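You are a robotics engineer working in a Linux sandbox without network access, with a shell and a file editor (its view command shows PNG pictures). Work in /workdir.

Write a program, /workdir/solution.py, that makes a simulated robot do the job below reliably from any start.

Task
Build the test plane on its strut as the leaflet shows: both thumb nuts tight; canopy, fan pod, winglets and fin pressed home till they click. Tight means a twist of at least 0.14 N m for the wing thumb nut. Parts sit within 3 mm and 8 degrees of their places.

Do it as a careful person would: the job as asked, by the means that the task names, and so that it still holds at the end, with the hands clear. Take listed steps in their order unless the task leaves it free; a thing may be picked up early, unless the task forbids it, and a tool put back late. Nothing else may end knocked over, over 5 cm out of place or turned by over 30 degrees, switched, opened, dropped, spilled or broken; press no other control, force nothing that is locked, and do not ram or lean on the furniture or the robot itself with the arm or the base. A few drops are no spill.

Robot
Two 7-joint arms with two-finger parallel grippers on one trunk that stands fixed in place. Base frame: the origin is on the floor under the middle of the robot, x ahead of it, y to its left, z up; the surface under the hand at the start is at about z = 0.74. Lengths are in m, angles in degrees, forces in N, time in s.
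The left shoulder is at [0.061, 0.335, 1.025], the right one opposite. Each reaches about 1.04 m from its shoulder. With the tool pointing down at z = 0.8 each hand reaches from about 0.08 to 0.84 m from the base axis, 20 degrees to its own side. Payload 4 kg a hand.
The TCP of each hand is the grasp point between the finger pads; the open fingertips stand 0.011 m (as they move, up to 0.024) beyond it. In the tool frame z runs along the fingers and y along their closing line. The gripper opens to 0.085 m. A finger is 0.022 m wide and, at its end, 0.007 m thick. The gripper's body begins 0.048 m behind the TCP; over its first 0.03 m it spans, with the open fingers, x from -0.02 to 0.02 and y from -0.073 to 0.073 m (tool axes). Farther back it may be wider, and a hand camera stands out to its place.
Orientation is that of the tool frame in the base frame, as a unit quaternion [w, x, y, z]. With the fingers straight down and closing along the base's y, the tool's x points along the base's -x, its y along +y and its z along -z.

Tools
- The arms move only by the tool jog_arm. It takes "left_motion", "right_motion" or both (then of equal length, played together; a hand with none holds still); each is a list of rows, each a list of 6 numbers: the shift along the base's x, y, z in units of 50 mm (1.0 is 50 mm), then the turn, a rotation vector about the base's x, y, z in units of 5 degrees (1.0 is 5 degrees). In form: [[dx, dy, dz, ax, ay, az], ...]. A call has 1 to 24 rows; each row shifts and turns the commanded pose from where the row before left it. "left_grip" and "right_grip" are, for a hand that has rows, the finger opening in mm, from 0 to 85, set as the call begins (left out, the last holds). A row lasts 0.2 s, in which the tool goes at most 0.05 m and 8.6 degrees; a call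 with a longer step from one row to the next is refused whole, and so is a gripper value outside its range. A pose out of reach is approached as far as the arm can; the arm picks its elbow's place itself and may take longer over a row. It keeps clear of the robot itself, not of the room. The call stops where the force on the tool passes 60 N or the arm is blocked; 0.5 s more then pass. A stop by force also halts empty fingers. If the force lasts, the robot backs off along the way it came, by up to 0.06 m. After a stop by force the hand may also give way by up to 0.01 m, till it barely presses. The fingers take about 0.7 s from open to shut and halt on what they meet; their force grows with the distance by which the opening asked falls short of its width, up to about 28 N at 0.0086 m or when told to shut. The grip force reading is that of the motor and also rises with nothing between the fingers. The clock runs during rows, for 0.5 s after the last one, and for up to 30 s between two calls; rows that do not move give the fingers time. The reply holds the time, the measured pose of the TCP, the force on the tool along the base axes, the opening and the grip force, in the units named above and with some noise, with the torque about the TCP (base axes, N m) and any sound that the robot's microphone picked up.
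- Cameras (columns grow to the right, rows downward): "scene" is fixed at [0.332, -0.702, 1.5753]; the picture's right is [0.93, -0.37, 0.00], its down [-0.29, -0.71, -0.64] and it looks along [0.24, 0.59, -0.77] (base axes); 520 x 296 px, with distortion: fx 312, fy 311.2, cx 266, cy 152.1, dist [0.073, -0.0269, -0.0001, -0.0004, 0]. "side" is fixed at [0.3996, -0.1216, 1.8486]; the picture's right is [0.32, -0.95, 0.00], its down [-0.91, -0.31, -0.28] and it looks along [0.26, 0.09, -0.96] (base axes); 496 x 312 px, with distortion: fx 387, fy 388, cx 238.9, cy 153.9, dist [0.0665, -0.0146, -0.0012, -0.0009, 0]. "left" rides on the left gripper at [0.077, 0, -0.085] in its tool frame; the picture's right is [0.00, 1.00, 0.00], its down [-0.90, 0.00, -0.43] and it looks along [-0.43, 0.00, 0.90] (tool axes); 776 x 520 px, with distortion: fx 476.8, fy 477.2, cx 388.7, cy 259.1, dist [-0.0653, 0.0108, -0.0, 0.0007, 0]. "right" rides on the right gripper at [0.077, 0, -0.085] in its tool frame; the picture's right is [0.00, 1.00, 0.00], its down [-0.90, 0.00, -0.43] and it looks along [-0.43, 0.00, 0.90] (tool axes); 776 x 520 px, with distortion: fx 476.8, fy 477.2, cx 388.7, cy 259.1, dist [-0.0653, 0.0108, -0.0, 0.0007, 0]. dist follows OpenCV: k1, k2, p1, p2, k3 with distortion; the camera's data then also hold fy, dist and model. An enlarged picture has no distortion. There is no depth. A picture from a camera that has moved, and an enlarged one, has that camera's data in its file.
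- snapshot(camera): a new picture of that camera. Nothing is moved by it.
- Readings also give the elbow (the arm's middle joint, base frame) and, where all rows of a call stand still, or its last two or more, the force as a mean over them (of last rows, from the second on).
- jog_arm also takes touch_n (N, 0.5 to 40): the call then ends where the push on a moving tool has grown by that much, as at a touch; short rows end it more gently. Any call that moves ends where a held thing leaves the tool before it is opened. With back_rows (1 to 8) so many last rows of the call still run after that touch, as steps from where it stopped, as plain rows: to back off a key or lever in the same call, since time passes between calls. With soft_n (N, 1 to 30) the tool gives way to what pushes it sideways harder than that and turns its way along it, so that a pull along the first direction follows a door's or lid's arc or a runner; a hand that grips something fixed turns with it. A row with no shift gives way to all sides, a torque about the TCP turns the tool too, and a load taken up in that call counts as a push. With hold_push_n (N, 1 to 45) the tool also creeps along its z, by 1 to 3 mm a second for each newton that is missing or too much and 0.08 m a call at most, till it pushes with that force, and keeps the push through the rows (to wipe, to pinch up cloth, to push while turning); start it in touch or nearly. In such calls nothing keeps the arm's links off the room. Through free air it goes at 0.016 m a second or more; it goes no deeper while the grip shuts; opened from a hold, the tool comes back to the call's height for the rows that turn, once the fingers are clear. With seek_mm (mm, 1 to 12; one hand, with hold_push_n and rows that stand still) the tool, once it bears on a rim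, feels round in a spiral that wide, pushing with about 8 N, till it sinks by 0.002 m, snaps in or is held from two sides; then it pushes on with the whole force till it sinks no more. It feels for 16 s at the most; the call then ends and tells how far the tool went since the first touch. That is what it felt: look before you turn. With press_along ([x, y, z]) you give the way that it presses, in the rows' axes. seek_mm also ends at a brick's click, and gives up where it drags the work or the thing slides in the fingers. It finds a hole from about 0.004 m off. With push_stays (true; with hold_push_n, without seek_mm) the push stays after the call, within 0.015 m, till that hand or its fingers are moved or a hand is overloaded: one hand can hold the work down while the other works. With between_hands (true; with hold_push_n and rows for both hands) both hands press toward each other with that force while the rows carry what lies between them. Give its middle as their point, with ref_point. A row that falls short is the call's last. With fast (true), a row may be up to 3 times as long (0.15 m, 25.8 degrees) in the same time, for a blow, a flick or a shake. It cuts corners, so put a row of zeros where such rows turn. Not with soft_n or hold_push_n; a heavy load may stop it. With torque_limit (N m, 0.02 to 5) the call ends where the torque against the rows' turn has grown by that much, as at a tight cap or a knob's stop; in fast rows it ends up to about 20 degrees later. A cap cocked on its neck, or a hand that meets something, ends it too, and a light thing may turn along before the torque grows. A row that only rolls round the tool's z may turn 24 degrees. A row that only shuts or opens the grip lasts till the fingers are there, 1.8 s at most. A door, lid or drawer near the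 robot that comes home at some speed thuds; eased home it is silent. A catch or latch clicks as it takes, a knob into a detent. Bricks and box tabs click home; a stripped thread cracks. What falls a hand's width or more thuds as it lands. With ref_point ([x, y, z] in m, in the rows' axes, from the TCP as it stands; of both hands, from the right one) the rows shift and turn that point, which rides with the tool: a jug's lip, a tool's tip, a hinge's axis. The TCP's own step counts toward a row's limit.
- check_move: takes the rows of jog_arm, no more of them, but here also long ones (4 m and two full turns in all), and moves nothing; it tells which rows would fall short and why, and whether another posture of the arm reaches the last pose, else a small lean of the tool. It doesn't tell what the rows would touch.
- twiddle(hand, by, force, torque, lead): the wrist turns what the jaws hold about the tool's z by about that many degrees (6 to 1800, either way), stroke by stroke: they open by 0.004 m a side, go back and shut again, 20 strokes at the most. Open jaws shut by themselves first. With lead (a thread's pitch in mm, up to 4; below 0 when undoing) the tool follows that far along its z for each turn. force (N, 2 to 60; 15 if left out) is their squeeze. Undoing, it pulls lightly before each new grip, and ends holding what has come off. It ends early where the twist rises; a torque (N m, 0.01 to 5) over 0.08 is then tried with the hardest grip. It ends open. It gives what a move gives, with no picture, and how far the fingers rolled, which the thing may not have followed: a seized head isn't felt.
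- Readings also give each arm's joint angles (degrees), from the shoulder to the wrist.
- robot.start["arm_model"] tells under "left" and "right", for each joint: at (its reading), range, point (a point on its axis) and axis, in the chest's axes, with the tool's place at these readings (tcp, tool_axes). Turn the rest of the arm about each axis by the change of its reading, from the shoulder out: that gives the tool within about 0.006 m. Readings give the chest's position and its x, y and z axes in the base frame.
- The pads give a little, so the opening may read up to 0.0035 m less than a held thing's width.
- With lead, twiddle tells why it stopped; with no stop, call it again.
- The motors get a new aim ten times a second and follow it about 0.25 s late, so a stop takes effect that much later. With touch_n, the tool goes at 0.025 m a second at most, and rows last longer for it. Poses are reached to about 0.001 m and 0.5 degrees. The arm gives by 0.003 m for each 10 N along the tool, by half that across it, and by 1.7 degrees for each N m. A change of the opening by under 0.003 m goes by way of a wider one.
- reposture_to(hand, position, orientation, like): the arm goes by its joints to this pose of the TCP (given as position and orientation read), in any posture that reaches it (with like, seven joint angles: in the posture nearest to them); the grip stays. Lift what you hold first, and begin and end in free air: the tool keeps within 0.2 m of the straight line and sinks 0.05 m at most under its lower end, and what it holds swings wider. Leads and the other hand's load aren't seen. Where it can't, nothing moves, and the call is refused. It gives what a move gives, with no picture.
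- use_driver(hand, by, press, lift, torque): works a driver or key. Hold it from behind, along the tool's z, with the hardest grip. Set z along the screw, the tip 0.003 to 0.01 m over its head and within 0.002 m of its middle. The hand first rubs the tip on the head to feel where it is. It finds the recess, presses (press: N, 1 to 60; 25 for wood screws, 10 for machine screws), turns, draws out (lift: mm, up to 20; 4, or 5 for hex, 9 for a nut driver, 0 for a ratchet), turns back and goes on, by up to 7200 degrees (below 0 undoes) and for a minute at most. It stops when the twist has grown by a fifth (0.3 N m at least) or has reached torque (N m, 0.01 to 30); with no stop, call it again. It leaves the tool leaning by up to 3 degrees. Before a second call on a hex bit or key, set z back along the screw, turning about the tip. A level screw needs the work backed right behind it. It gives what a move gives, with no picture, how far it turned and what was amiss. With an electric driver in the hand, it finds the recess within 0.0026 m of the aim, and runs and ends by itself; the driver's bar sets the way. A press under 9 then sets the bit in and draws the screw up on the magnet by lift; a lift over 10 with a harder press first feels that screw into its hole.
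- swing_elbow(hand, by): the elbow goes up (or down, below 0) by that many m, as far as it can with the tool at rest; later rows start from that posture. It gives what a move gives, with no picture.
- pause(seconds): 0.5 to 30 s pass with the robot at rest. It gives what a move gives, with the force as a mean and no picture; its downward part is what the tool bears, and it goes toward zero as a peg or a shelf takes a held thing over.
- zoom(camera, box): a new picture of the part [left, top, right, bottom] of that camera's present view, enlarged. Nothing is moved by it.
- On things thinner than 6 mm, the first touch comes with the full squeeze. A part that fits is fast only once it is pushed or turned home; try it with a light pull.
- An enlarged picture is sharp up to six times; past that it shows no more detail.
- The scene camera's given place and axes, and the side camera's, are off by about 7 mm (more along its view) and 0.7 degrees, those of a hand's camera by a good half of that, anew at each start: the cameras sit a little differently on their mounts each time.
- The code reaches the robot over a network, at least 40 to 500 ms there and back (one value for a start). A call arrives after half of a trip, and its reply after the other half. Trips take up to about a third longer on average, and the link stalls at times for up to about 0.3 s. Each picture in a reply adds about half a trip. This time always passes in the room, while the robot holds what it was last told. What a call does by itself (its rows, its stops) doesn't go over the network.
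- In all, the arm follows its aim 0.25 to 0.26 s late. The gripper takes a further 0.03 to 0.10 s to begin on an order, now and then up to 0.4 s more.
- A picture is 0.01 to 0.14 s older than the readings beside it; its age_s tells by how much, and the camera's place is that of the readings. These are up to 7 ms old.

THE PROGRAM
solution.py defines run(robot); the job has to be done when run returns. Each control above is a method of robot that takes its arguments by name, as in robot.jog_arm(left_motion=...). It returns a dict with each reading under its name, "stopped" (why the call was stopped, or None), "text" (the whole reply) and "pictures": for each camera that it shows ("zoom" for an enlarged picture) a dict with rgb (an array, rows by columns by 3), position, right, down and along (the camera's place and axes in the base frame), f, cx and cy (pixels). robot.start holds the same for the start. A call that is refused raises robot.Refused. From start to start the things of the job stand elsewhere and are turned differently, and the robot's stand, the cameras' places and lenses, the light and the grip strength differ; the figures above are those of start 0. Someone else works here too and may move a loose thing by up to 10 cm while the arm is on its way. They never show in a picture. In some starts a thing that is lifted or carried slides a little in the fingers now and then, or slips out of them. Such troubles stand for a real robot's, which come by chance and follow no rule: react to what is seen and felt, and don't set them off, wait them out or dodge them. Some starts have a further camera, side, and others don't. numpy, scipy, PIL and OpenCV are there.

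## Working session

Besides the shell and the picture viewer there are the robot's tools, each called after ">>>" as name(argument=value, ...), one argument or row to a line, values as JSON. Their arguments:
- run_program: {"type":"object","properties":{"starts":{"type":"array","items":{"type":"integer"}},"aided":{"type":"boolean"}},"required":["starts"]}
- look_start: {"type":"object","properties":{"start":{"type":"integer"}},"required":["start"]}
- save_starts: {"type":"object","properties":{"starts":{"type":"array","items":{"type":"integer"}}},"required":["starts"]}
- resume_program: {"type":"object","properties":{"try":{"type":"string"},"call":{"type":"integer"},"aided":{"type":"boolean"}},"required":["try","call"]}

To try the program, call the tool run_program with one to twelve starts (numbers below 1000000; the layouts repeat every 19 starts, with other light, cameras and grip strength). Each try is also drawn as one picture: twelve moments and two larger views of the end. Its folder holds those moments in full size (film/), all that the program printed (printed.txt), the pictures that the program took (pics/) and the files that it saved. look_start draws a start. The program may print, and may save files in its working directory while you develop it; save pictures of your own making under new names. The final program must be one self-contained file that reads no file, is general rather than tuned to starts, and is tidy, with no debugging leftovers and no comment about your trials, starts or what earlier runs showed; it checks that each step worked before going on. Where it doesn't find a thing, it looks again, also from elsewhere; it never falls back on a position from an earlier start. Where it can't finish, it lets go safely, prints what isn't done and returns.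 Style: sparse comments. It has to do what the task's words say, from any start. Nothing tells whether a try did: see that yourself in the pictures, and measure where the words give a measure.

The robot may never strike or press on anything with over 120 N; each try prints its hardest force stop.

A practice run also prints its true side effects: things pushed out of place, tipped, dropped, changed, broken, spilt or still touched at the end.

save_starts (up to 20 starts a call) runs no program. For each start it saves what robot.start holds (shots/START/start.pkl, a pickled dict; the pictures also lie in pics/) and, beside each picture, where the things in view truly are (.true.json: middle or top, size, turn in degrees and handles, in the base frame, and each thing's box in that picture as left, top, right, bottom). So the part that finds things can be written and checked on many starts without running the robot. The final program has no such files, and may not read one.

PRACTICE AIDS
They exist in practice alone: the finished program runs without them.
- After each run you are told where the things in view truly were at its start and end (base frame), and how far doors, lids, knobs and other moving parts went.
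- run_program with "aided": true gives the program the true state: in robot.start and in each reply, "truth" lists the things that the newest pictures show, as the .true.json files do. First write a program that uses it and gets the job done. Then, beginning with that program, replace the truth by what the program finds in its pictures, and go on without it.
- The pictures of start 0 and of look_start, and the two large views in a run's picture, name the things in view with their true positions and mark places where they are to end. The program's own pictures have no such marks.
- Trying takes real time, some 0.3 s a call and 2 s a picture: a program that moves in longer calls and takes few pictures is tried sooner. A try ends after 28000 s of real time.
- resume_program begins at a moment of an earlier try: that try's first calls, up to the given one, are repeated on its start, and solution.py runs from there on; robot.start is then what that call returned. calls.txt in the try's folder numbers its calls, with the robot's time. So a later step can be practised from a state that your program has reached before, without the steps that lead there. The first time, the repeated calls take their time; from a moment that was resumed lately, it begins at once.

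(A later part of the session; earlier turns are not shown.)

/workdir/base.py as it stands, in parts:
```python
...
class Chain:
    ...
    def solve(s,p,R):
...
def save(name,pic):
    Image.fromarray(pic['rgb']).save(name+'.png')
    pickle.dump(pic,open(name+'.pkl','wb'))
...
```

View /workdir/pics/m.png

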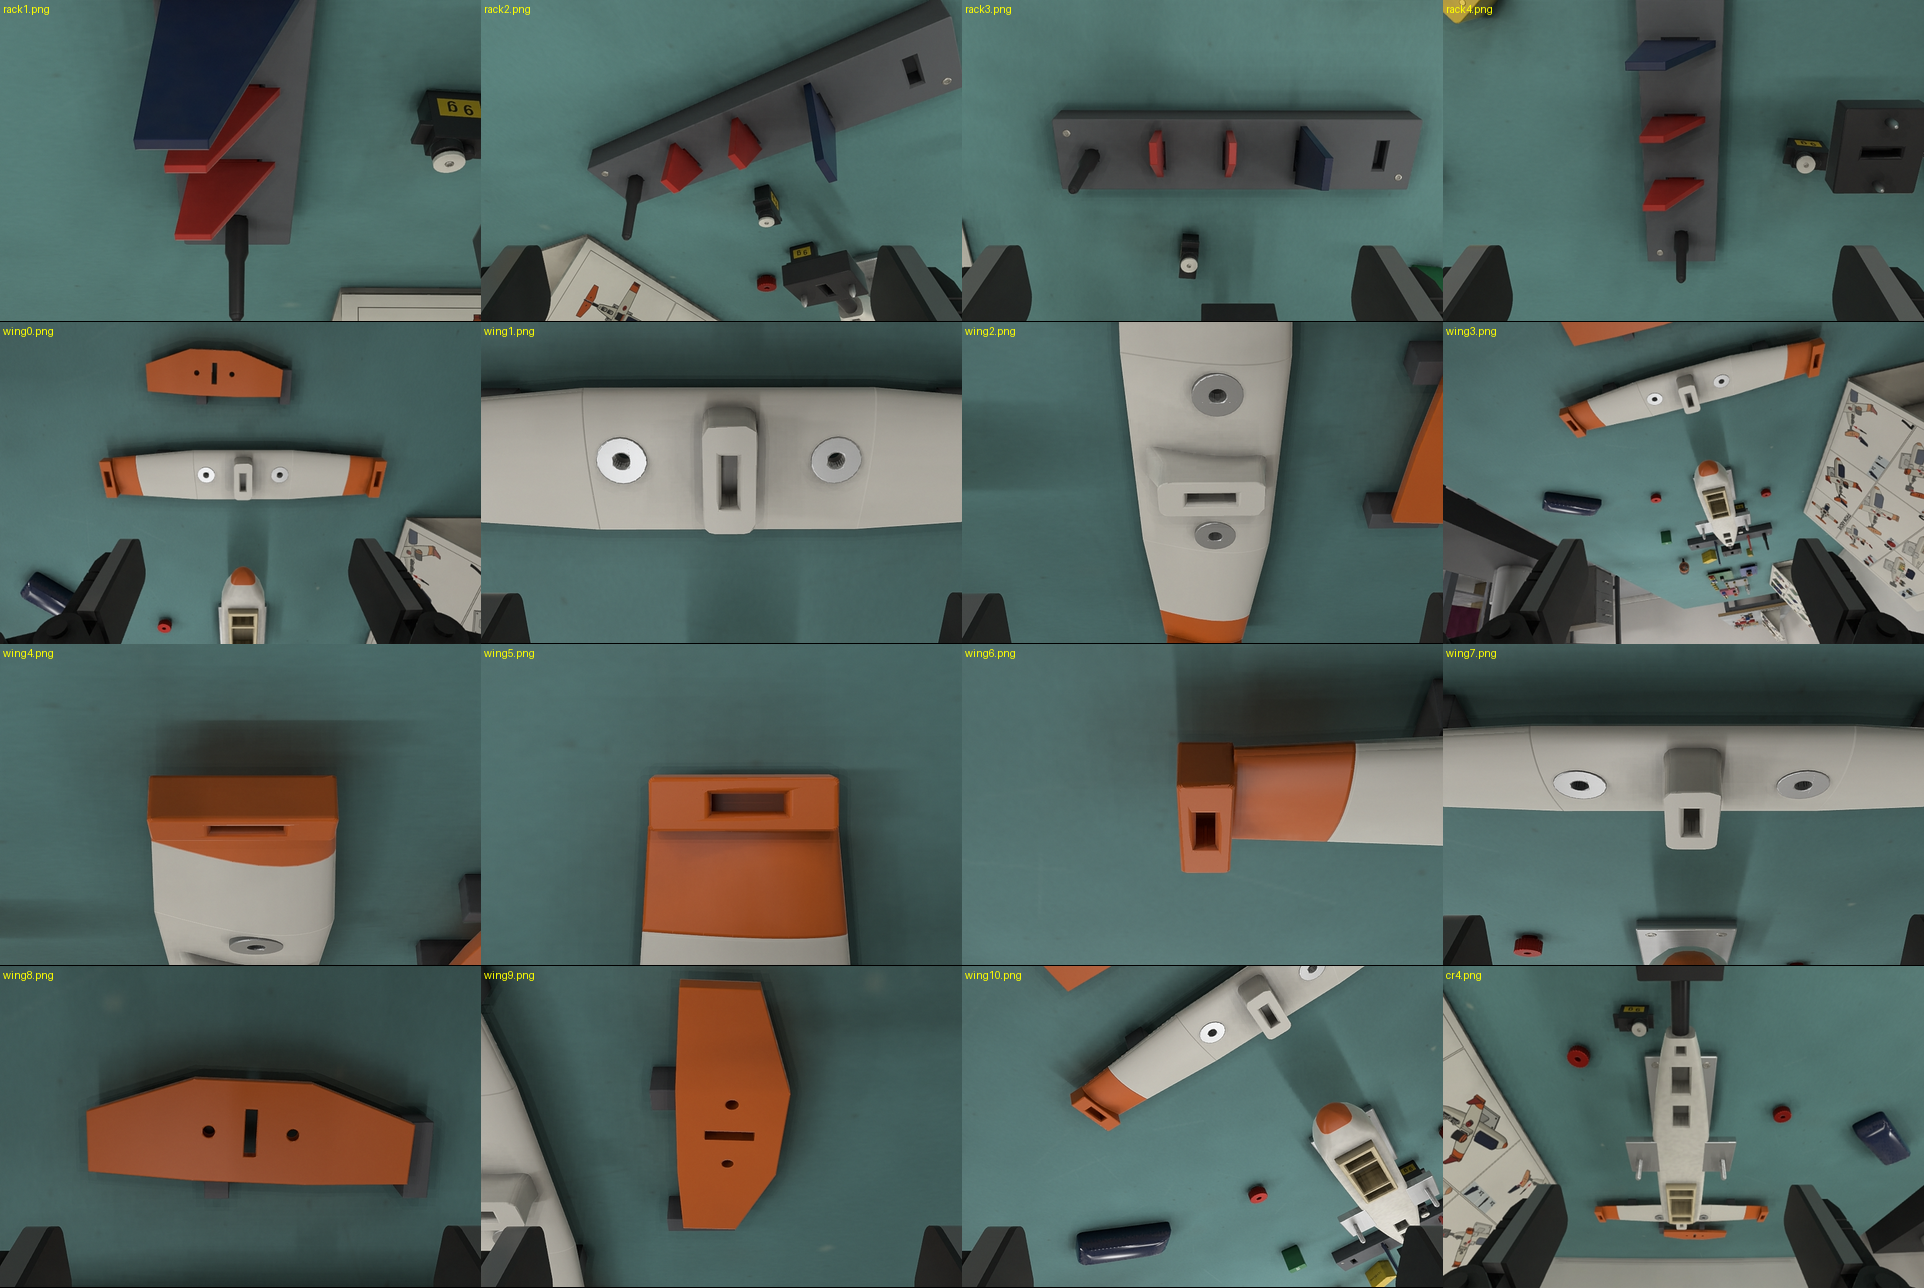

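```bash
mkdir -p /workdir/src; cd /workdir; cat > src/a_geometry.py <<'E'
"""Builds the test plane on its strut, step by step as the leaflet shows."""
import itertools

import cv2
import numpy as np
from scipy.spatial import ConvexHull
from scipy.spatial.transform import Rotation

MM = 0.001
EX, EY, EZ = np.eye(3)
DOWN = np.diag([-1.0, 1.0, -1.0])


# ---------------------------------------------------------------- geometry

def turn(axis, degrees):
    return Rotation.from_rotvec(np.radians(degrees) * np.asarray(axis, float)).as_matrix()


def rotvec(R):
    return Rotation.from_matrix(R).as_rotvec(degrees=True)


def norm(v):
    return np.linalg.norm(v, axis=-1)


def unit(v):
    return v / (norm(v)[..., None] + 1e-12)


def pose(p=(0, 0, 0), R=None):
    T = np.eye(4)
    T[:3, 3] = p
    if R is not None:
        T[:3, :3] = R
    return T


def inv(T):
    return pose(-T[:3, :3].T @ T[:3, 3], T[:3, :3].T)


def apply(T, points):
    return np.asarray(points) @ T[:3, :3].T + T[:3, 3]


def shifted(T, shift):
    return pose(shift) @ T


def apart(A, B):
    """Distance and angle between two poses."""
    return norm(A[:3, 3] - B[:3, 3]), norm(rotvec(A[:3, :3] @ B[:3, :3].T))


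class Solid:
    """The convex hull of points given in mm."""

    def __init__(self, points, colour="grey", edges=True):
        points = np.asarray(points, float) * MM
        self.hull = ConvexHull(points)
        self.corners = points[self.hull.vertices]
        self.planes = self.hull.equations[np.unique(self.hull.equations.round(5), axis=0, return_index=True)[1]]
        self.colour, self.has_edges = colour, edges

    def edges(self):
        hull = self.hull
        for i, (face, others) in enumerate(zip(hull.simplices, hull.neighbors)):
            for k, j in enumerate(others):
                n1, n2 = hull.equations[i, :3], hull.equations[j, :3]
                if i < j and n1 @ n2 < 0.99999:
                    a, b = hull.points[np.delete(face, k)]
                    yield a, b, n1, n2, n1 @ n2 < 0.6

    def skin(self, gap):
        points = []
        for a, b, c in self.hull.points[self.hull.simplices]:
            n = int(2 * max(norm(b - a), norm(c - a), norm(c - b)) / gap) + 1
            u, v = np.triu_indices(n + 1)
            points.append(a + np.outer(u / n, b - a) + np.outer(1 - v / n, c - a))
        return np.vstack(points)


def box(x, y, z, colour="grey", edges=True):
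    spans = [(-s, s) if np.isscalar(s) else s for s in (x, y, z)]
    return Solid(list(itertools.product(*spans)), colour, edges)


def ring(x, y, z, r, n=20):
    a = np.linspace(0, 2 * np.pi, n, endpoint=False)
    return np.c_[x + r * np.cos(a), y + r * np.sin(a), np.full(n, z)]


def rod(x, y, rings, colour="grey", edges=True, n=20):
    return Solid(np.vstack([ring(x, y, z, r, n) for z, r in rings]), colour, edges)


def oblong(x, y, z, half_x, half_y, corner=0.0):
    if not corner:
        return np.array([[x + i * half_x, y + j * half_y, z] for i, j in ((1, 1), (-1, 1), (-1, -1), (1, -1))])
    points = []
    for k, centre in enumerate(oblong(x, y, z, half_x - corner, half_y - corner)):
        a = np.radians(90 * k + np.arange(0, 91, 30))
        points.append(centre + corner * np.c_[np.cos(a), np.sin(a), 0 * a])
    return np.vstack(points)


class Shape:
    """Convex solids, and marks: closed outlines that face along a normal."""

    def __init__(self, solids, marks=(), gap=1.5):
        self.solids = solids
        lines = [e for s in solids if s.has_edges for e in s.edges()]
        for outline, normal in marks:
            outline = np.asarray(outline) * MM
            lines += [(a, b, normal, normal, True) for a, b in zip(outline, np.roll(outline, 1, 0))]
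        rows = []
        for a, b, n1, n2, sharp in lines:
            n = max(1, int(norm(b - a) / (gap * MM)))
            at = a + np.outer((np.arange(n) + 0.5) / n, b - a)
            rows.append(np.c_[at, np.tile(np.r_[unit(b - a), n1, n2, sharp], (n, 1))])
        rows = np.vstack(rows) if rows else np.zeros((0, 13))
        self.at, self.along, self.n1, self.n2 = (rows[:, i:i + 3] for i in (0, 3, 6, 9))
        self.sharp = rows[:, 12] > 0
        self.corners = np.vstack([s.corners for s in solids])
        self.middle = (self.corners.min(0) + self.corners.max(0)) / 2
        self.radius = norm(self.corners - self.middle).max()
        self._skin = None

    @property
    def skin(self):
        if self._skin is None:
            gap = 3 * MM
            points = np.vstack([s.skin(gap) for s in self.solids])
            self._skin = points[np.unique(np.floor(points / gap).astype(int), axis=0, return_index=True)[1]]
        return self._skin

    def hides(self, points, eye, grow=-0.3 * MM):
        """Which of the points are hidden from the eye (all in the shape's own frame)."""
        hidden = np.zeros(len(points), bool)
        way = eye - points
        nearest = np.clip(((self.middle - points) * way).sum(1) / (way ** 2).sum(1), 0, 1)
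        near = np.flatnonzero(norm(points + nearest[:, None] * way - self.middle) < self.radius + abs(grow))
        for solid in self.solids if len(near) else ():
            height = points[near] @ solid.planes[:, :3].T + solid.planes[:, 3] - grow
            rate = way[near] @ solid.planes[:, :3].T
            t = -height / np.where(np.abs(rate) < 1e-12, 1e-12, rate)
            enter = np.where(rate < 0, t, 0).max(1)
            leave = np.where(rate >= 0, t, 1).min(1)
            hidden[near] |= np.maximum(enter, 0) < leave
        return hidden

    def gap_to(self, points):
        """Roughly how far each point lies outside the shape."""
        return np.min([(points @ s.planes[:, :3].T + s.planes[:, 3]).max(1) for s in self.solids], axis=0)

    def seen_edges(self, eye):
        way = unit(eye - self.at)
        f1, f2 = (self.n1 * way).sum(1), (self.n2 * way).sum(1)
        keep = np.flatnonzero((f1 * f2 < 0) | (self.sharp & (f1 > 0.05) & (f2 > 0.05)))
        return keep[~self.hides(self.at[keep], eye)]
E
cat > src/c_vision.py <<'E'


# ------------------------------------------------------------------ vision

class View:
    """A picture with its camera; `mount` is the correction to the camera's stated pose."""

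    def __init__(self, picture, mount, blockers=()):
        axes = np.array([picture["right"], picture["down"], picture["along"]]).T
        self.stated = pose(picture["position"], Rotation.from_matrix(axes).as_matrix())
        self.f = np.array([picture["f"], picture.get("fy", picture["f"])])
        self.c = np.array([picture["cx"], picture["cy"]])
        self.dist = np.array(picture.get("dist", np.zeros(5)), float)
        self.rgb = picture["rgb"]
        self.size = np.array(self.rgb.shape[1::-1])
        self.mount, self.blockers = mount, list(blockers)
        self.nudge = np.zeros(3)
        self._tones = {}

    @property
    def T(self):
        return shifted(self.stated @ self.mount, self.nudge)

    def project(self, points):
        q = apply(inv(self.T), points)
        n = q[..., :2] / np.maximum(q[..., 2:], 1e-3)
        x, y = np.clip(n[..., 0], -2, 2), np.clip(n[..., 1], -2, 2)
        k1, k2, p1, p2 = self.dist[:4]
        r2 = x * x + y * y
        k = 1 + k1 * np.minimum(r2, 1.5) + k2 * np.minimum(r2, 1.5) ** 2
        return np.stack([x * k + 2 * p1 * x * y + p2 * (r2 + 2 * x * x),
                         y * k + 2 * p2 * x * y + p1 * (r2 + 2 * y * y)], -1) * self.f + self.c

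    def on_level(self, pixels, z):
        K = np.array([[self.f[0], 0, self.c[0]], [0, self.f[1], self.c[1]], [0, 0, 1]])
        n = cv2.undistortPoints(np.array(pixels, float).reshape(-1, 1, 2), K, self.dist)[:, 0]
        T = self.T
        rays = np.c_[n, np.ones(len(n))] @ T[:3, :3].T
        return T[:3, 3] + rays * ((z - T[2, 3]) / np.minimum(rays[:, 2], -1e-3))[:, None]

    def inside(self, pixels, border=2):
        return np.all((pixels >= border) & (pixels < self.size - 1 - border), axis=-1)

    def hidden(self, points, others=()):
        hidden = ~self.inside(self.project(points))
        for shape, T in self.blockers + list(others):
            back = inv(T)
            hidden |= shape.hides(apply(back, points), apply(back, self.T[:3, 3]), 0.3 * MM)
        return hidden

    def tones(self, blur):
        """Log brightness and two colour contrasts, which shadows change little."""
        if blur not in self._tones:
            logs = np.log(cv2.GaussianBlur(self.rgb.astype(np.float32), (0, 0), blur) + 40)
            mix = np.array([[0.33, 0.33, 0.33], [1.0, -1.0, 0], [0.5, 0.5, -1.0]], np.float32)
            self._tones[blur] = logs @ mix.T
        return self._tones[blur]


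def find_edges(view, shape, T, reach, others=()):
    """For the shape's visible edge points: the picture's edge nearest to each, across the edge."""
    eye = view.T[:3, 3]
    seen = shape.seen_edges(apply(inv(T), eye))
    seen = seen[~view.hidden(apply(T, shape.at[seen]), others)]
    at, along = apply(T, shape.at[seen]), shape.along[seen] @ T[:3, :3].T
    pixels = view.project(at)
    tangent = view.project(at + 0.1 * MM * along) - pixels
    scale = view.f[0] / norm(apply(T, shape.middle) - eye)
    keep = norm(tangent) > 0.025 * MM * scale
    seen, at, pixels, tangent = seen[keep], at[keep], pixels[keep], unit(tangent[keep])
    if len(at) < 3:
        return None
    normal = tangent[:, ::-1] * [1, -1]
    span = max(reach * scale, 2.0)
    blur = 0.7 if span < 8 else 1.2 if span < 20 else 2.4
    step = max(0.5, span / 16)
    offsets = np.arange(-int(span / step) - 2, int(span / step) + 3) * step
    profile = 0
    for slide in (-1.5, 0, 1.5):
        grid = ((pixels + slide * blur * tangent)[:, None] + offsets[:, None] * normal[:, None]).astype(np.float32)
        profile = profile + cv2.remap(view.tones(blur), grid[..., 0], grid[..., 1], cv2.INTER_LINEAR,
                                      borderMode=cv2.BORDER_REPLICATE) / 3
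    slope = norm(profile[:, 2:] - profile[:, :-2]) / (2 * step) * blur
    before, middle, after = slope[:, :-2], slope[:, 1:-1], slope[:, 2:]
    offsets = offsets[2:-2]
    merit = np.where((middle >= before) & (middle > after), np.sqrt(middle), 0) * np.exp(-0.7 * (offsets / span) ** 2)
    best = np.arange(len(at)), merit.argmax(1)
    bend = before[best] - 2 * middle[best] + after[best]
    offset = offsets[best[1]] + step * np.clip(0.5 * (before[best] - after[best]) / np.minimum(bend, -1e-9), -1, 1)
    strength = np.where(merit[best] > 0, np.clip((middle[best] - 0.006) / 0.03, 0, 1), 0)
    return dict(seen=seen, at=at, pixels=pixels, normal=normal, offset=offset, strength=strength, scale=scale)


class Fit:
    def __init__(self, T, score, count, spread):
        self.T, self.score, self.count, self.spread = T, score, count, spread


def fit_edges(views, shape, T, slack, reaches, others=(), mount_slack=None, nudge=0.0):
    """Moves the shape onto the edges in the views. `slack` holds, column by column, the shifts and turns
    (m, rad) that may be expected. With `mount_slack`, the camera's mount is fitted as well."""
    slack = np.diag(slack) if np.ndim(slack) == 1 else slack
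    k = slack.shape[1]
    total = np.zeros(k + 6 + 3 * len(views))
    for reach in reaches:
        found = [find_edges(v, shape, T, reach * MM, others) for v in views]
        centre = apply(T, shape.middle)
        rows = []
        for i, (view, e) in enumerate(zip(views, found)):
            if e is None:
                continue
            C = view.T
            J = np.stack([((view.project(e["at"] + 1e-4 * a) - e["pixels"]) * e["normal"]).sum(1) for a in np.eye(3)], 1)
            J /= 1e-4 * e["scale"]
            A = np.zeros((len(J), len(total)))
            A[:, :k] = np.c_[J, np.cross(e["at"] - centre, J)] @ slack
            if mount_slack is not None:
                A[:, k:k + 6] = -np.c_[J @ C[:3, :3], np.cross(e["at"] - C[:3, 3], J) @ C[:3, :3]] * mount_slack
            A[:, k + 6 + 3 * i:k + 9 + 3 * i] = -J * nudge
            rows.append(np.c_[A, e["offset"] / e["scale"], e["strength"]])
        if not rows:
            return Fit(T, 0.0, 0, np.inf)
        rows = np.vstack(rows)
        A, r, strength = rows[:, :-2], rows[:, -2], rows[:, -1]
        step = np.zeros(len(total))
        for width in np.array([0.8, 0.5, 0.35, 0.3, 0.3]) * reach * MM:
            w = strength / (1 + ((r - A @ step) / width) ** 2) ** 2 / max(2 * width, 0.6 * MM) ** 2
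            H = A.T @ (A * w[:, None]) + np.eye(len(total))
            step = np.linalg.solve(H, A.T @ (w * r) - total)
        total += step
        move = slack @ step[:k]
        T = pose(centre + move[:3], Rotation.from_rotvec(move[3:]).as_matrix()) @ shifted(T, -centre)
        if mount_slack is not None:
            move = step[k:k + 6] * mount_slack
            views[0].mount[:] = views[0].mount @ pose(move[:3], Rotation.from_rotvec(move[3:]).as_matrix())
        for i, view in enumerate(views):
            view.nudge = view.nudge + nudge * step[k + 6 + 3 * i:k + 9 + 3 * i]
    score = np.mean(np.minimum(1, 2 * strength) * np.exp(-0.5 * ((r - A @ step) / (0.4 * MM)) ** 2))
    spread = np.sqrt(np.diag(slack @ np.linalg.inv(H)[:k, :k] @ slack.T))
    return Fit(T, score, len(r), spread)
E
cat > dev.py <<'E'
import glob,pickle,sys,time
from PIL import Image, ImageDraw
def load(upto='z'):
    g={}
    src=''.join(open(f).read() for f in sorted(glob.glob('/workdir/src/*.py')) if f.split('/')[-1][0]<=upto)
    open('/workdir/_all.py','w').write(src)
load()
from _all import *
def pk(f): return pickle.load(open(f,'rb'))
def overlay(view,items,crop=True,size=600,others=(),gain=1.3):
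    pts=[]
    for shape,T in items:
        s=shape.seen_edges(apply(inv(T),view.T[:3,3])); X=apply(T,shape.at[s]); X=X[~view.hidden(X,others)]
        pts.append(view.project(X))
    pts=np.vstack(pts)
    if crop and len(pts): lo=np.maximum(pts.min(0)-12,0).astype(int); hi=np.minimum(pts.max(0)+12,view.size).astype(int)
    else: lo=np.zeros(2,int); hi=view.size
    sc=size/max(hi-lo)
    im=Image.fromarray(np.clip(view.rgb[lo[1]:hi[1],lo[0]:hi[0]]*gain,0,255).astype(np.uint8)).resize(tuple(((hi-lo)*sc).astype(int)),Image.BICUBIC)
    d=ImageDraw.Draw(im)
    for p in (pts-lo+0.5)*sc-0.5: d.rectangle([p[0]-0.5,p[1]-0.5,p[0]+0.5,p[1]+0.5],fill=(255,0,255))
    return im
def stack(ims,out='/workdir/pics/m.png',cols=3):
    W=max(i.width for i in ims); rows=[ims[i:i+cols] for i in range(0,len(ims),cols)]
    im=Image.new('RGB',(max(sum(i.width for i in r) for r in rows),sum(max(i.height for i in r) for r in rows))); y=0
    for r in rows:
        x=0
        for i in r: im.paste(i,(x,y)); x+=i.width
        y+=max(i.height for i in r)
    im.save(out)
def desc(T): return f"{np.round(T[:3,3]*1000,2)} ypr {np.round(Rotation.from_matrix(T[:3,:3]).as_euler('ZYX',degrees=True),2)}"
def rect(view,T,ra,rb,res=0.1,grid=5,gain=1.3):
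    """picture rectified on the xy plane of pose T (mm)"""
    A=np.arange(ra[0],ra[1],res); B=np.arange(rb[1],rb[0],-res)
    X=np.stack(np.broadcast_arrays(A[None,:],B[:,None],0.),-1)*MM
    uv=view.project(apply(T,X)).astype(np.float32)
    im=Image.fromarray(np.clip(cv2.remap(view.rgb,uv[...,0],uv[...,1],cv2.INTER_CUBIC)*gain,0,255).astype(np.uint8))
    d=ImageDraw.Draw(im)
    for g in np.arange(np.ceil(ra[0]/grid),ra[1]/grid)*grid:
        x=(g-ra[0])/res; d.text((x-3,0),f'{g:.0f}',fill=(255,255,0))
        for h in np.arange(np.ceil(rb[0]/grid),rb[1]/grid)*grid:
            y=(rb[1]-h)/res; d.line([x-2,y,x+2,y],fill=(255,0,255)); d.line([x,y-2,x,y+2],fill=(255,0,255))
    for h in np.arange(np.ceil(rb[0]/grid),rb[1]/grid)*grid: d.text((0,(rb[1]-h)/res-5),f'{h:.0f}',fill=(255,255,0))
    return im
def fit_dims(build,P,groups,reach=1.0,free=None,prior=1.5):
    """one Gauss-Newton step on the dimensions P; groups: (views,T)"""
    from scipy.spatial import cKDTree
    shape=build(**P); keys=[k for k in P if free is None or k in free]
    D=[]
    for k in keys:
        s2=build(**{**P,k:P[k]+0.02})
        key=lambda s:np.c_[s.at*1000,3*np.abs(s.along),2*(s.n1+s.n2)]
        j=cKDTree(key(s2)).query(key(shape))[1]
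        d=(s2.at[j]-shape.at); d-=s2.along[j]*(d*s2.along[j]).sum(1)[:,None]; d/=0.02
        d[norm(d)>3*MM]=0; D.append(d)
    rows=[]; n=len(keys); ng=len(groups)
    for gi,(views,T,slack) in enumerate(groups):
        for v in views:
            e=find_edges(v,shape,T,reach*MM)
            if e is None: continue
            J=np.stack([((v.project(e["at"]+1e-4*a)-e["pixels"])*e["normal"]).sum(1) for a in np.eye(3)],1)/1e-4/e['scale']
            A=np.zeros((len(J),n+6*ng))
            A[:,:n]=np.stack([((d[e['seen']]@T[:3,:3].T)*J).sum(1) for d in D],1)*prior
            A[:,n+6*gi:n+6*gi+6]=np.c_[J,np.cross(e['at']-T[:3,3],J)]*slack
            rows.append(np.c_[A,e['offset']/e['scale'],e['strength']])
    rows=np.vstack(rows); A,r,s=rows[:,:-2],rows[:,-2],rows[:,-1]; step=np.zeros(A.shape[1])
    for width in np.array([.8,.5,.35,.3,.3])*reach*MM:
        w=s/(1+((r-A@step)/width)**2)**2/(0.5*MM)**2
        step=np.linalg.solve(A.T@(A*w[:,None])+np.eye(len(step)),A.T@(w*r))
    return {**P,**{k:round(float(P[k]+prior*step[i]),2) for i,k in enumerate(keys)}}
def fingers(pic):
    R=Rotation.from_quat(np.roll(pic['quat'],-1)).as_matrix()
    return [(FING,pose(pic['tcp'],R))]
FING=Shape([box(15,(39,60),(-60,14)),box(15,(-60,-39),(-60,14))])
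E
cat > f1.py <<'E'
from dev import *
def build(s1=-58.5,s2=-94.7,sl=12.2,sw=6.5,ae=-119.5,aw=3.3,t0=-202.5,t1=-163,tw=21.5,td=-20,sa0=-26,sa1=21.5,sy0=21,sy1=47.5,b0=45,b1=139,bw=17,bz=6,r=57.5,rl=7.5,rw=12.5,b=91.5,bl=22.5,bb=12,w=126,wl=7.5,ww=11.5,st=37,sh=22,sr=2,sx=0,p0=-60,p1=60,pw=40,pz=-70,sd=-5,ts=-182.7,tl=10.2,tsw=2.4):
    body=[Solid(np.vstack([oblong(x,0,z,0.01,y) for x,y,z in [(-130,8,0),(-35,21,0),(140,20,0),(-130,8,-18),(-35,21,-36),(140,20,-36),(-35,25,-8),(140,25,-8),(-35,25,-28),(140,25,-28),(172,1,-18)]]),edges=False)]
    solids=body+[box((t0,t1),tw,(td,0)),box((sa0,sa1),(sy0,sy1),(sd,0.01)),box((sa0,sa1),(-sy1,-sy0),(sd,0.01)),box((b0,b1),bw,(0,bz)),rod(sx,st,[(0,sr),(sh,sr)],n=12),rod(sx,-st,[(0,sr),(sh,sr)],n=12),box((p0,p1),pw,(-78,pz)),box(20,8,(-78,-30),edges=False)]
    marks=[(oblong(*a),EZ) for a in [(s1,0,0,sl,sw),(s2,0,0,sl,sw),(ae,0,0,aw,aw),(r,0,bz,rl,rw),(b,0,bz,bl,bb),(w,0,bz,wl,ww),(ts,0,0,tl,tsw)]]
    return Shape(solids,marks,2)
import inspect
P={k:v.default for k,v in inspect.signature(build).parameters.items()}
def mnt(x): return pose(x[:3],Rotation.from_rotvec(x[3:]).as_matrix())
G=[]
for pat,cal,y in [('006_start0/cl','cal0_l',-0.007),('006_start0/cr','cal0_r',-0.007),('008_start7/cl',None,-0.107),('008_start7/cr',None,-0.107)]:
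    m=mnt(np.load(cal+'.npy')) if cal else np.eye(4)
    G.append([[View(pk(f),m,fingers(pk(f))) for f in sorted(glob.glob(f'runs/{pat}*.pkl'))],pose([0.675,y,0.818],turn(EZ,90)),pat])
MS=np.array([4e-3]*3+[0.008]*3); SL=np.array([5e-3,5e-3,3e-3,1e-5,1e-5,0.02])
if __name__=='__main__':
  for it in range(5):
    sh=build(**P)
    for g in (G[:2] if it<2 else G):
        for v in g[0]: v.nudge=np.zeros(3)
        f=fit_edges(g[0],sh,g[1],SL,[8,8,6,5,4,3,2,2,1.5,1] if it==2 and '7' in g[2] else [2,1.5,1,1],mount_slack=MS,nudge=0.3e-3); g[1]=f.T
        if it==4: print(g[2],desc(f.T),round(f.score,2),f.count,desc(g[0][0].mount),np.round(np.std([v.nudge for v in g[0]],0)*1000,2))
    for reach in ([4,3,2,1.5] if it==0 else [1.2,1]):
        P=fit_dims(build,P,[(g[0],g[1],np.full(6,1e-6)) for g in (G[:2] if it<3 else G)],reach)
  print(P)
  pickle.dump((P,[(g[1],g[0][0].mount) for g in G]),open('f1.pkl','wb'))
  sh=build(**P)
  stack([overlay(G[i][0][j],[(sh,G[i][1])],size=900) for i,j in [(0,1),(1,4),(3,1),(2,0)]],cols=2)
E
time python3 f1.py
```

```text
006_start0/cl [674.45  -7.56 819.13] ypr [90.12  0.   -0.  ] 0.64 6977 [-1.19  1.08  2.19] ypr [-0.64 -0.48  0.32] [0.13 0.09 0.11]
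006_start0/cr [674.75  -7.18 819.06] ypr [90.23  0.    0.  ] 0.64 7823 [-1.27  0.89  4.72] ypr [-0.54 -0.29 -0.  ] [0.09 0.12 0.21]
008_start7/cl [ 675.54 -108.68  819.19] ypr [90.5 -0.   0. ] 0.63 4787 [-3.95 -1.56 -2.2 ] ypr [-0.34  0.5  -0.13] [0.15 0.12 0.2 ]
008_start7/cr [ 674.37 -106.77  818.85] ypr [90.37  0.    0.  ] 0.65 7544 [2.09 0.06 6.57] ypr [-0.38  0.43  0.44] [0.12 0.11 0.16]
{'s1': -58.35, 's2': -94.42, 'sl': 11.75, 'sw': 5.98, 'ae': -119.49, 'aw': 2.71, 't0': -202.51, 't1': -163.03, 'tw': 21.91, 'td': -13.31, 'sa0': -26.05, 'sa1': 21.73, 'sy0': 20.93, 'sy1': 48.08, 'b0': 44.33, 'b1': 138.38, 'bw': 15.87, 'bz': 5.46, 'r': 56.62, 'rl': 7.35, 'rw': 12.28, 'b': 90.88, 'bl': 22.52, 'bb': 11.79, 'w': 125.21, 'wl': 7.28, 'ww': 11.28, 'st': 39.06, 'sh': 20.16, 'sr': 1.6, 'sx': 1.51, 'p0': -62.13, 'p1': 58.2, 'pw': 38.27, 'pz': -72.53, 'sd': 0.44, 'ts': -182.61, 'tl': 10.37, 'tsw': 2.2}
real	0m30.744s
user	0m36.853s
sys	0m3.921s
```

View /workdir/pics/m.png

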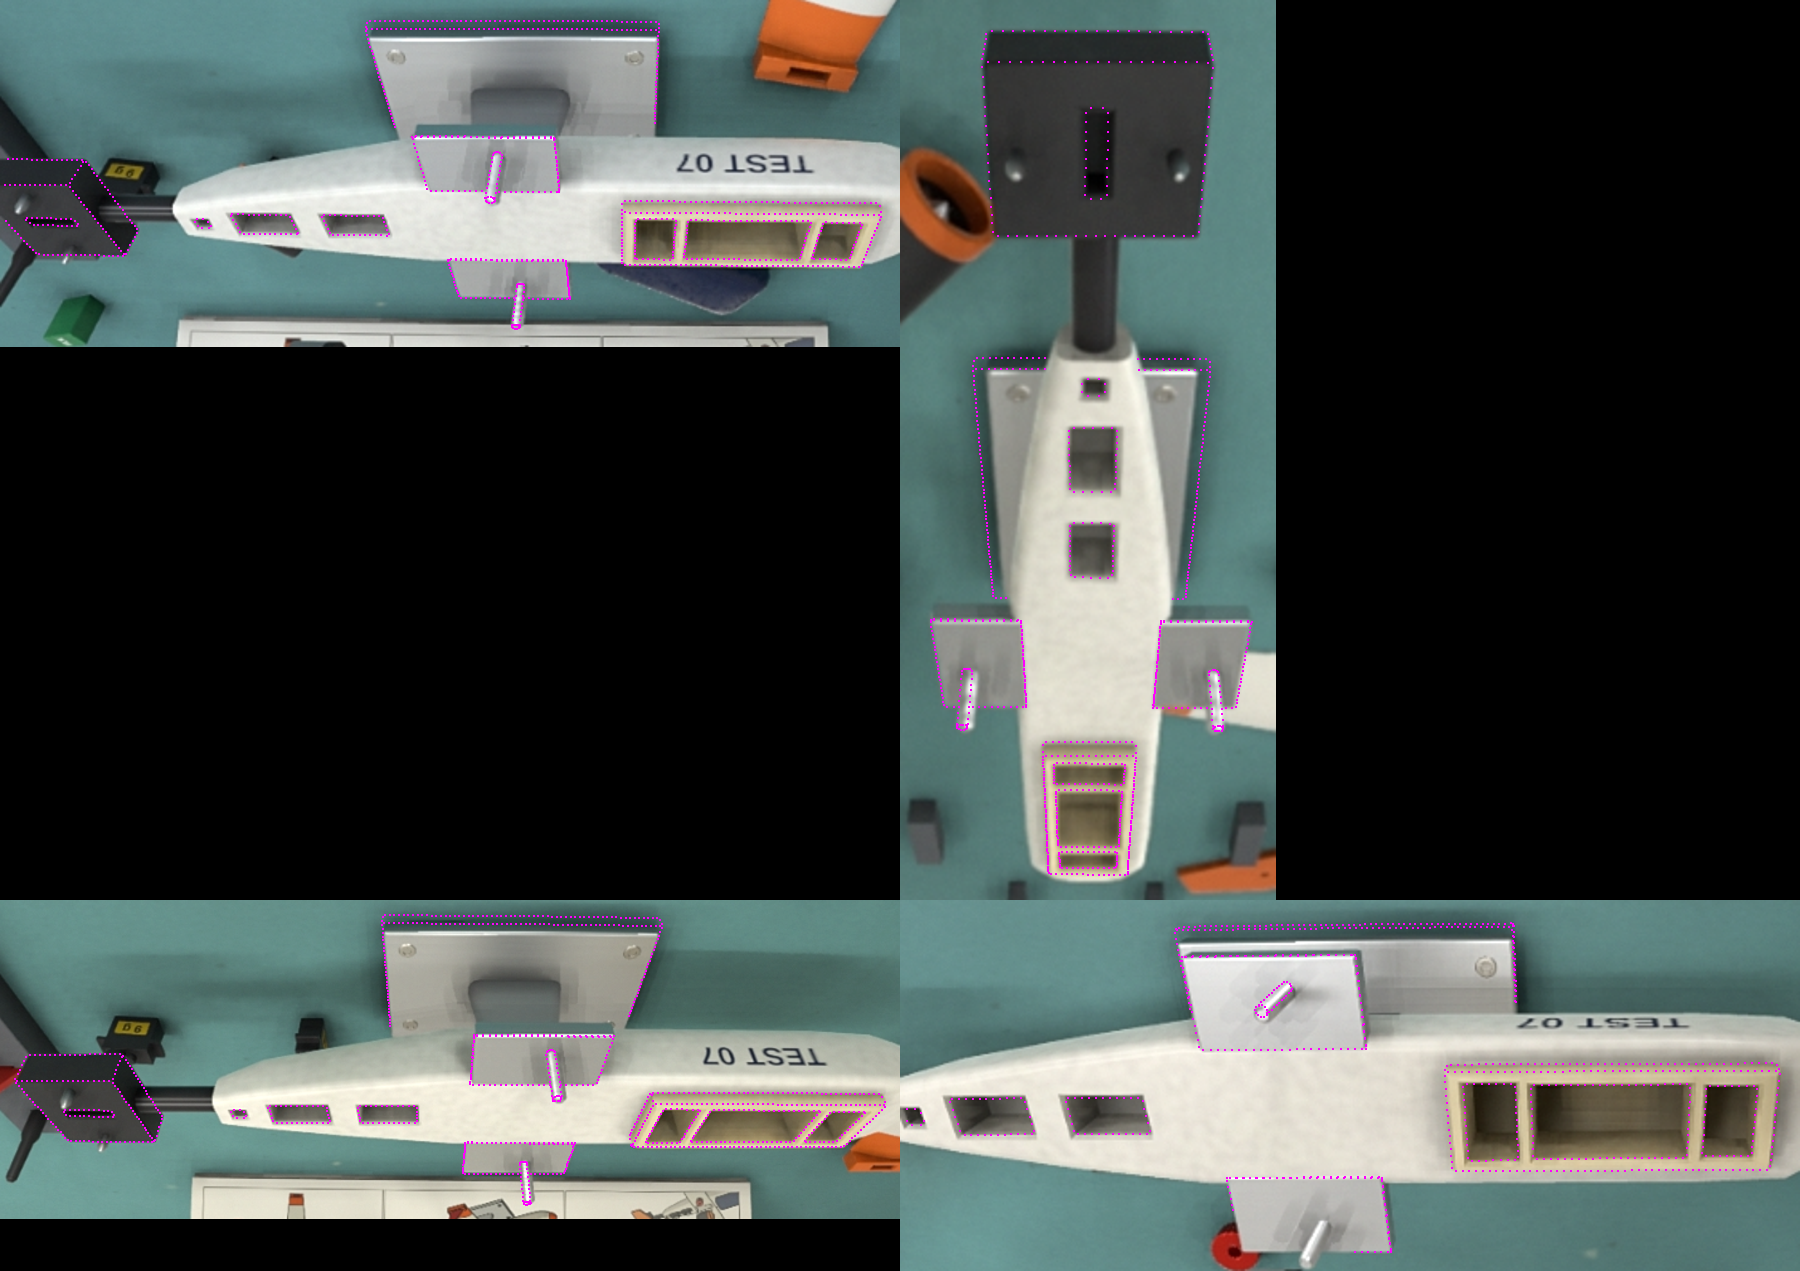

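```bash
cd /workdir; cat > f2.py <<'E'
from f1 import *
P,TM=pk('f1.pkl')
for g,(T,m) in zip(G,TM): g[1]=T; g[0][0].mount[:]=m
P.update(pw=35,pz=-71,p0=-62,p1=58,sd=-6)
for it in range(5):
    sh=build(**P)
    for g in G:
        for v in g[0]: v.nudge=np.zeros(3)
        f=fit_edges(g[0],sh,g[1],SL,[1.5,1,1],mount_slack=MS,nudge=0.1e-3); g[1]=f.T
        if it==4: print(g[2],desc(f.T),round(f.score,2),f.count,desc(g[0][0].mount),np.round(np.std([v.nudge for v in g[0]],0)*1000,2))
    for reach in ([2,1.5] if it==0 else [1]):
        P=fit_dims(build,P,[(g[0],g[1],np.full(6,1e-6)) for g in G],reach)
print(P)
pickle.dump((P,[(g[1],g[0][0].mount) for g in G]),open('f2.pkl','wb'))
ml,mr=G[2][0][0].mount,G[3][0][0].mount
def V(n): p=pk(f'runs/008_start7/{n}.pkl'); return View(p,ml if p['hand']=='left' else mr)
ims=[rect(V('wing1'),pose([0.675,0.155,0.763],turn(EZ,90)),(-35,35),(-60,60),0.2),
     rect(V('wing5'),pose([0.675,0.155,0.765],turn(EZ,90)),(-35,35),(100,155),0.15),
     rect(V('wing8'),pose([0.649,0.258,0.7585],turn(EZ,87)),(-30,30),(-70,70),0.2),
     rect(V('wing2'),pose([0.667,0.155,0.754],np.array([EY,EZ,EX]).T),(-35,35),(-5,30),0.15),
     rect(V('wing4'),pose([0.528,0.155,0.754],np.array([EY,EZ,EX]).T),(-35,35),(-5,20),0.15),
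     rect(V('rack0'),pose([0.633,-0.387,0.745],np.array([EY,EZ,EX]).T),(-30,30),(0,75),0.15),
     rect(V('rack2'),pose([0.721,-0.388,0.751],np.array([EY,EZ,EX]).T),(-30,30),(0,45),0.15),]
stack(ims,cols=4)
E
time python3 f2.py
```

```text
006_start0/cl [674.49  -7.58 819.17] ypr [90.18  0.   -0.  ] 0.68 6506 [-0.97  0.73  2.39] ypr [-0.7  -0.52  0.27] [0.09 0.05 0.07]
006_start0/cr [674.9   -7.13 818.79] ypr [90.14  0.    0.  ] 0.67 7213 [-1.09  0.6   5.06] ypr [-0.48 -0.33  0.  ] [0.06 0.05 0.09]
008_start7/cl [ 675.18 -108.66  818.9 ] ypr [90.29 -0.   -0.  ] 0.66 4430 [-3.27 -1.93 -1.62] ypr [-0.12  0.34 -0.14] [0.06 0.05 0.06]
008_start7/cr [ 674.46 -106.68  818.87] ypr [90.26  0.    0.  ] 0.7 6888 [ 2.14 -0.06  6.63] ypr [-0.28  0.41  0.44] [0.07 0.05 0.06]
{'s1': -58.45, 's2': -94.5, 'sl': 12.0, 'sw': 5.89, 'ae': -119.61, 'aw': 2.98, 't0': -202.69, 't1': -163.0, 'tw': 21.88, 'td': -13.44, 'sa0': -26.1, 'sa1': 21.86, 'sy0': 20.85, 'sy1': 48.14, 'b0': 44.25, 'b1': 138.5, 'bw': 15.89, 'bz': 5.15, 'r': 56.67, 'rl': 7.37, 'rw': 12.29, 'b': 90.92, 'bl': 22.52, 'bb': 11.8, 'w': 125.25, 'wl': 7.28, 'ww': 11.28, 'st': 39.13, 'sh': 19.87, 'sr': 1.55, 'sx': 1.5, 'p0': -62.23, 'p1': 58.27, 'pw': 34.12, 'pz': -72.94, 'sd': -5.88, 'ts': -183.29, 'tl': 9.82, 'tsw': 2.18}
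real	0m18.879s
user	0m24.171s
sys	0m2.428s
```

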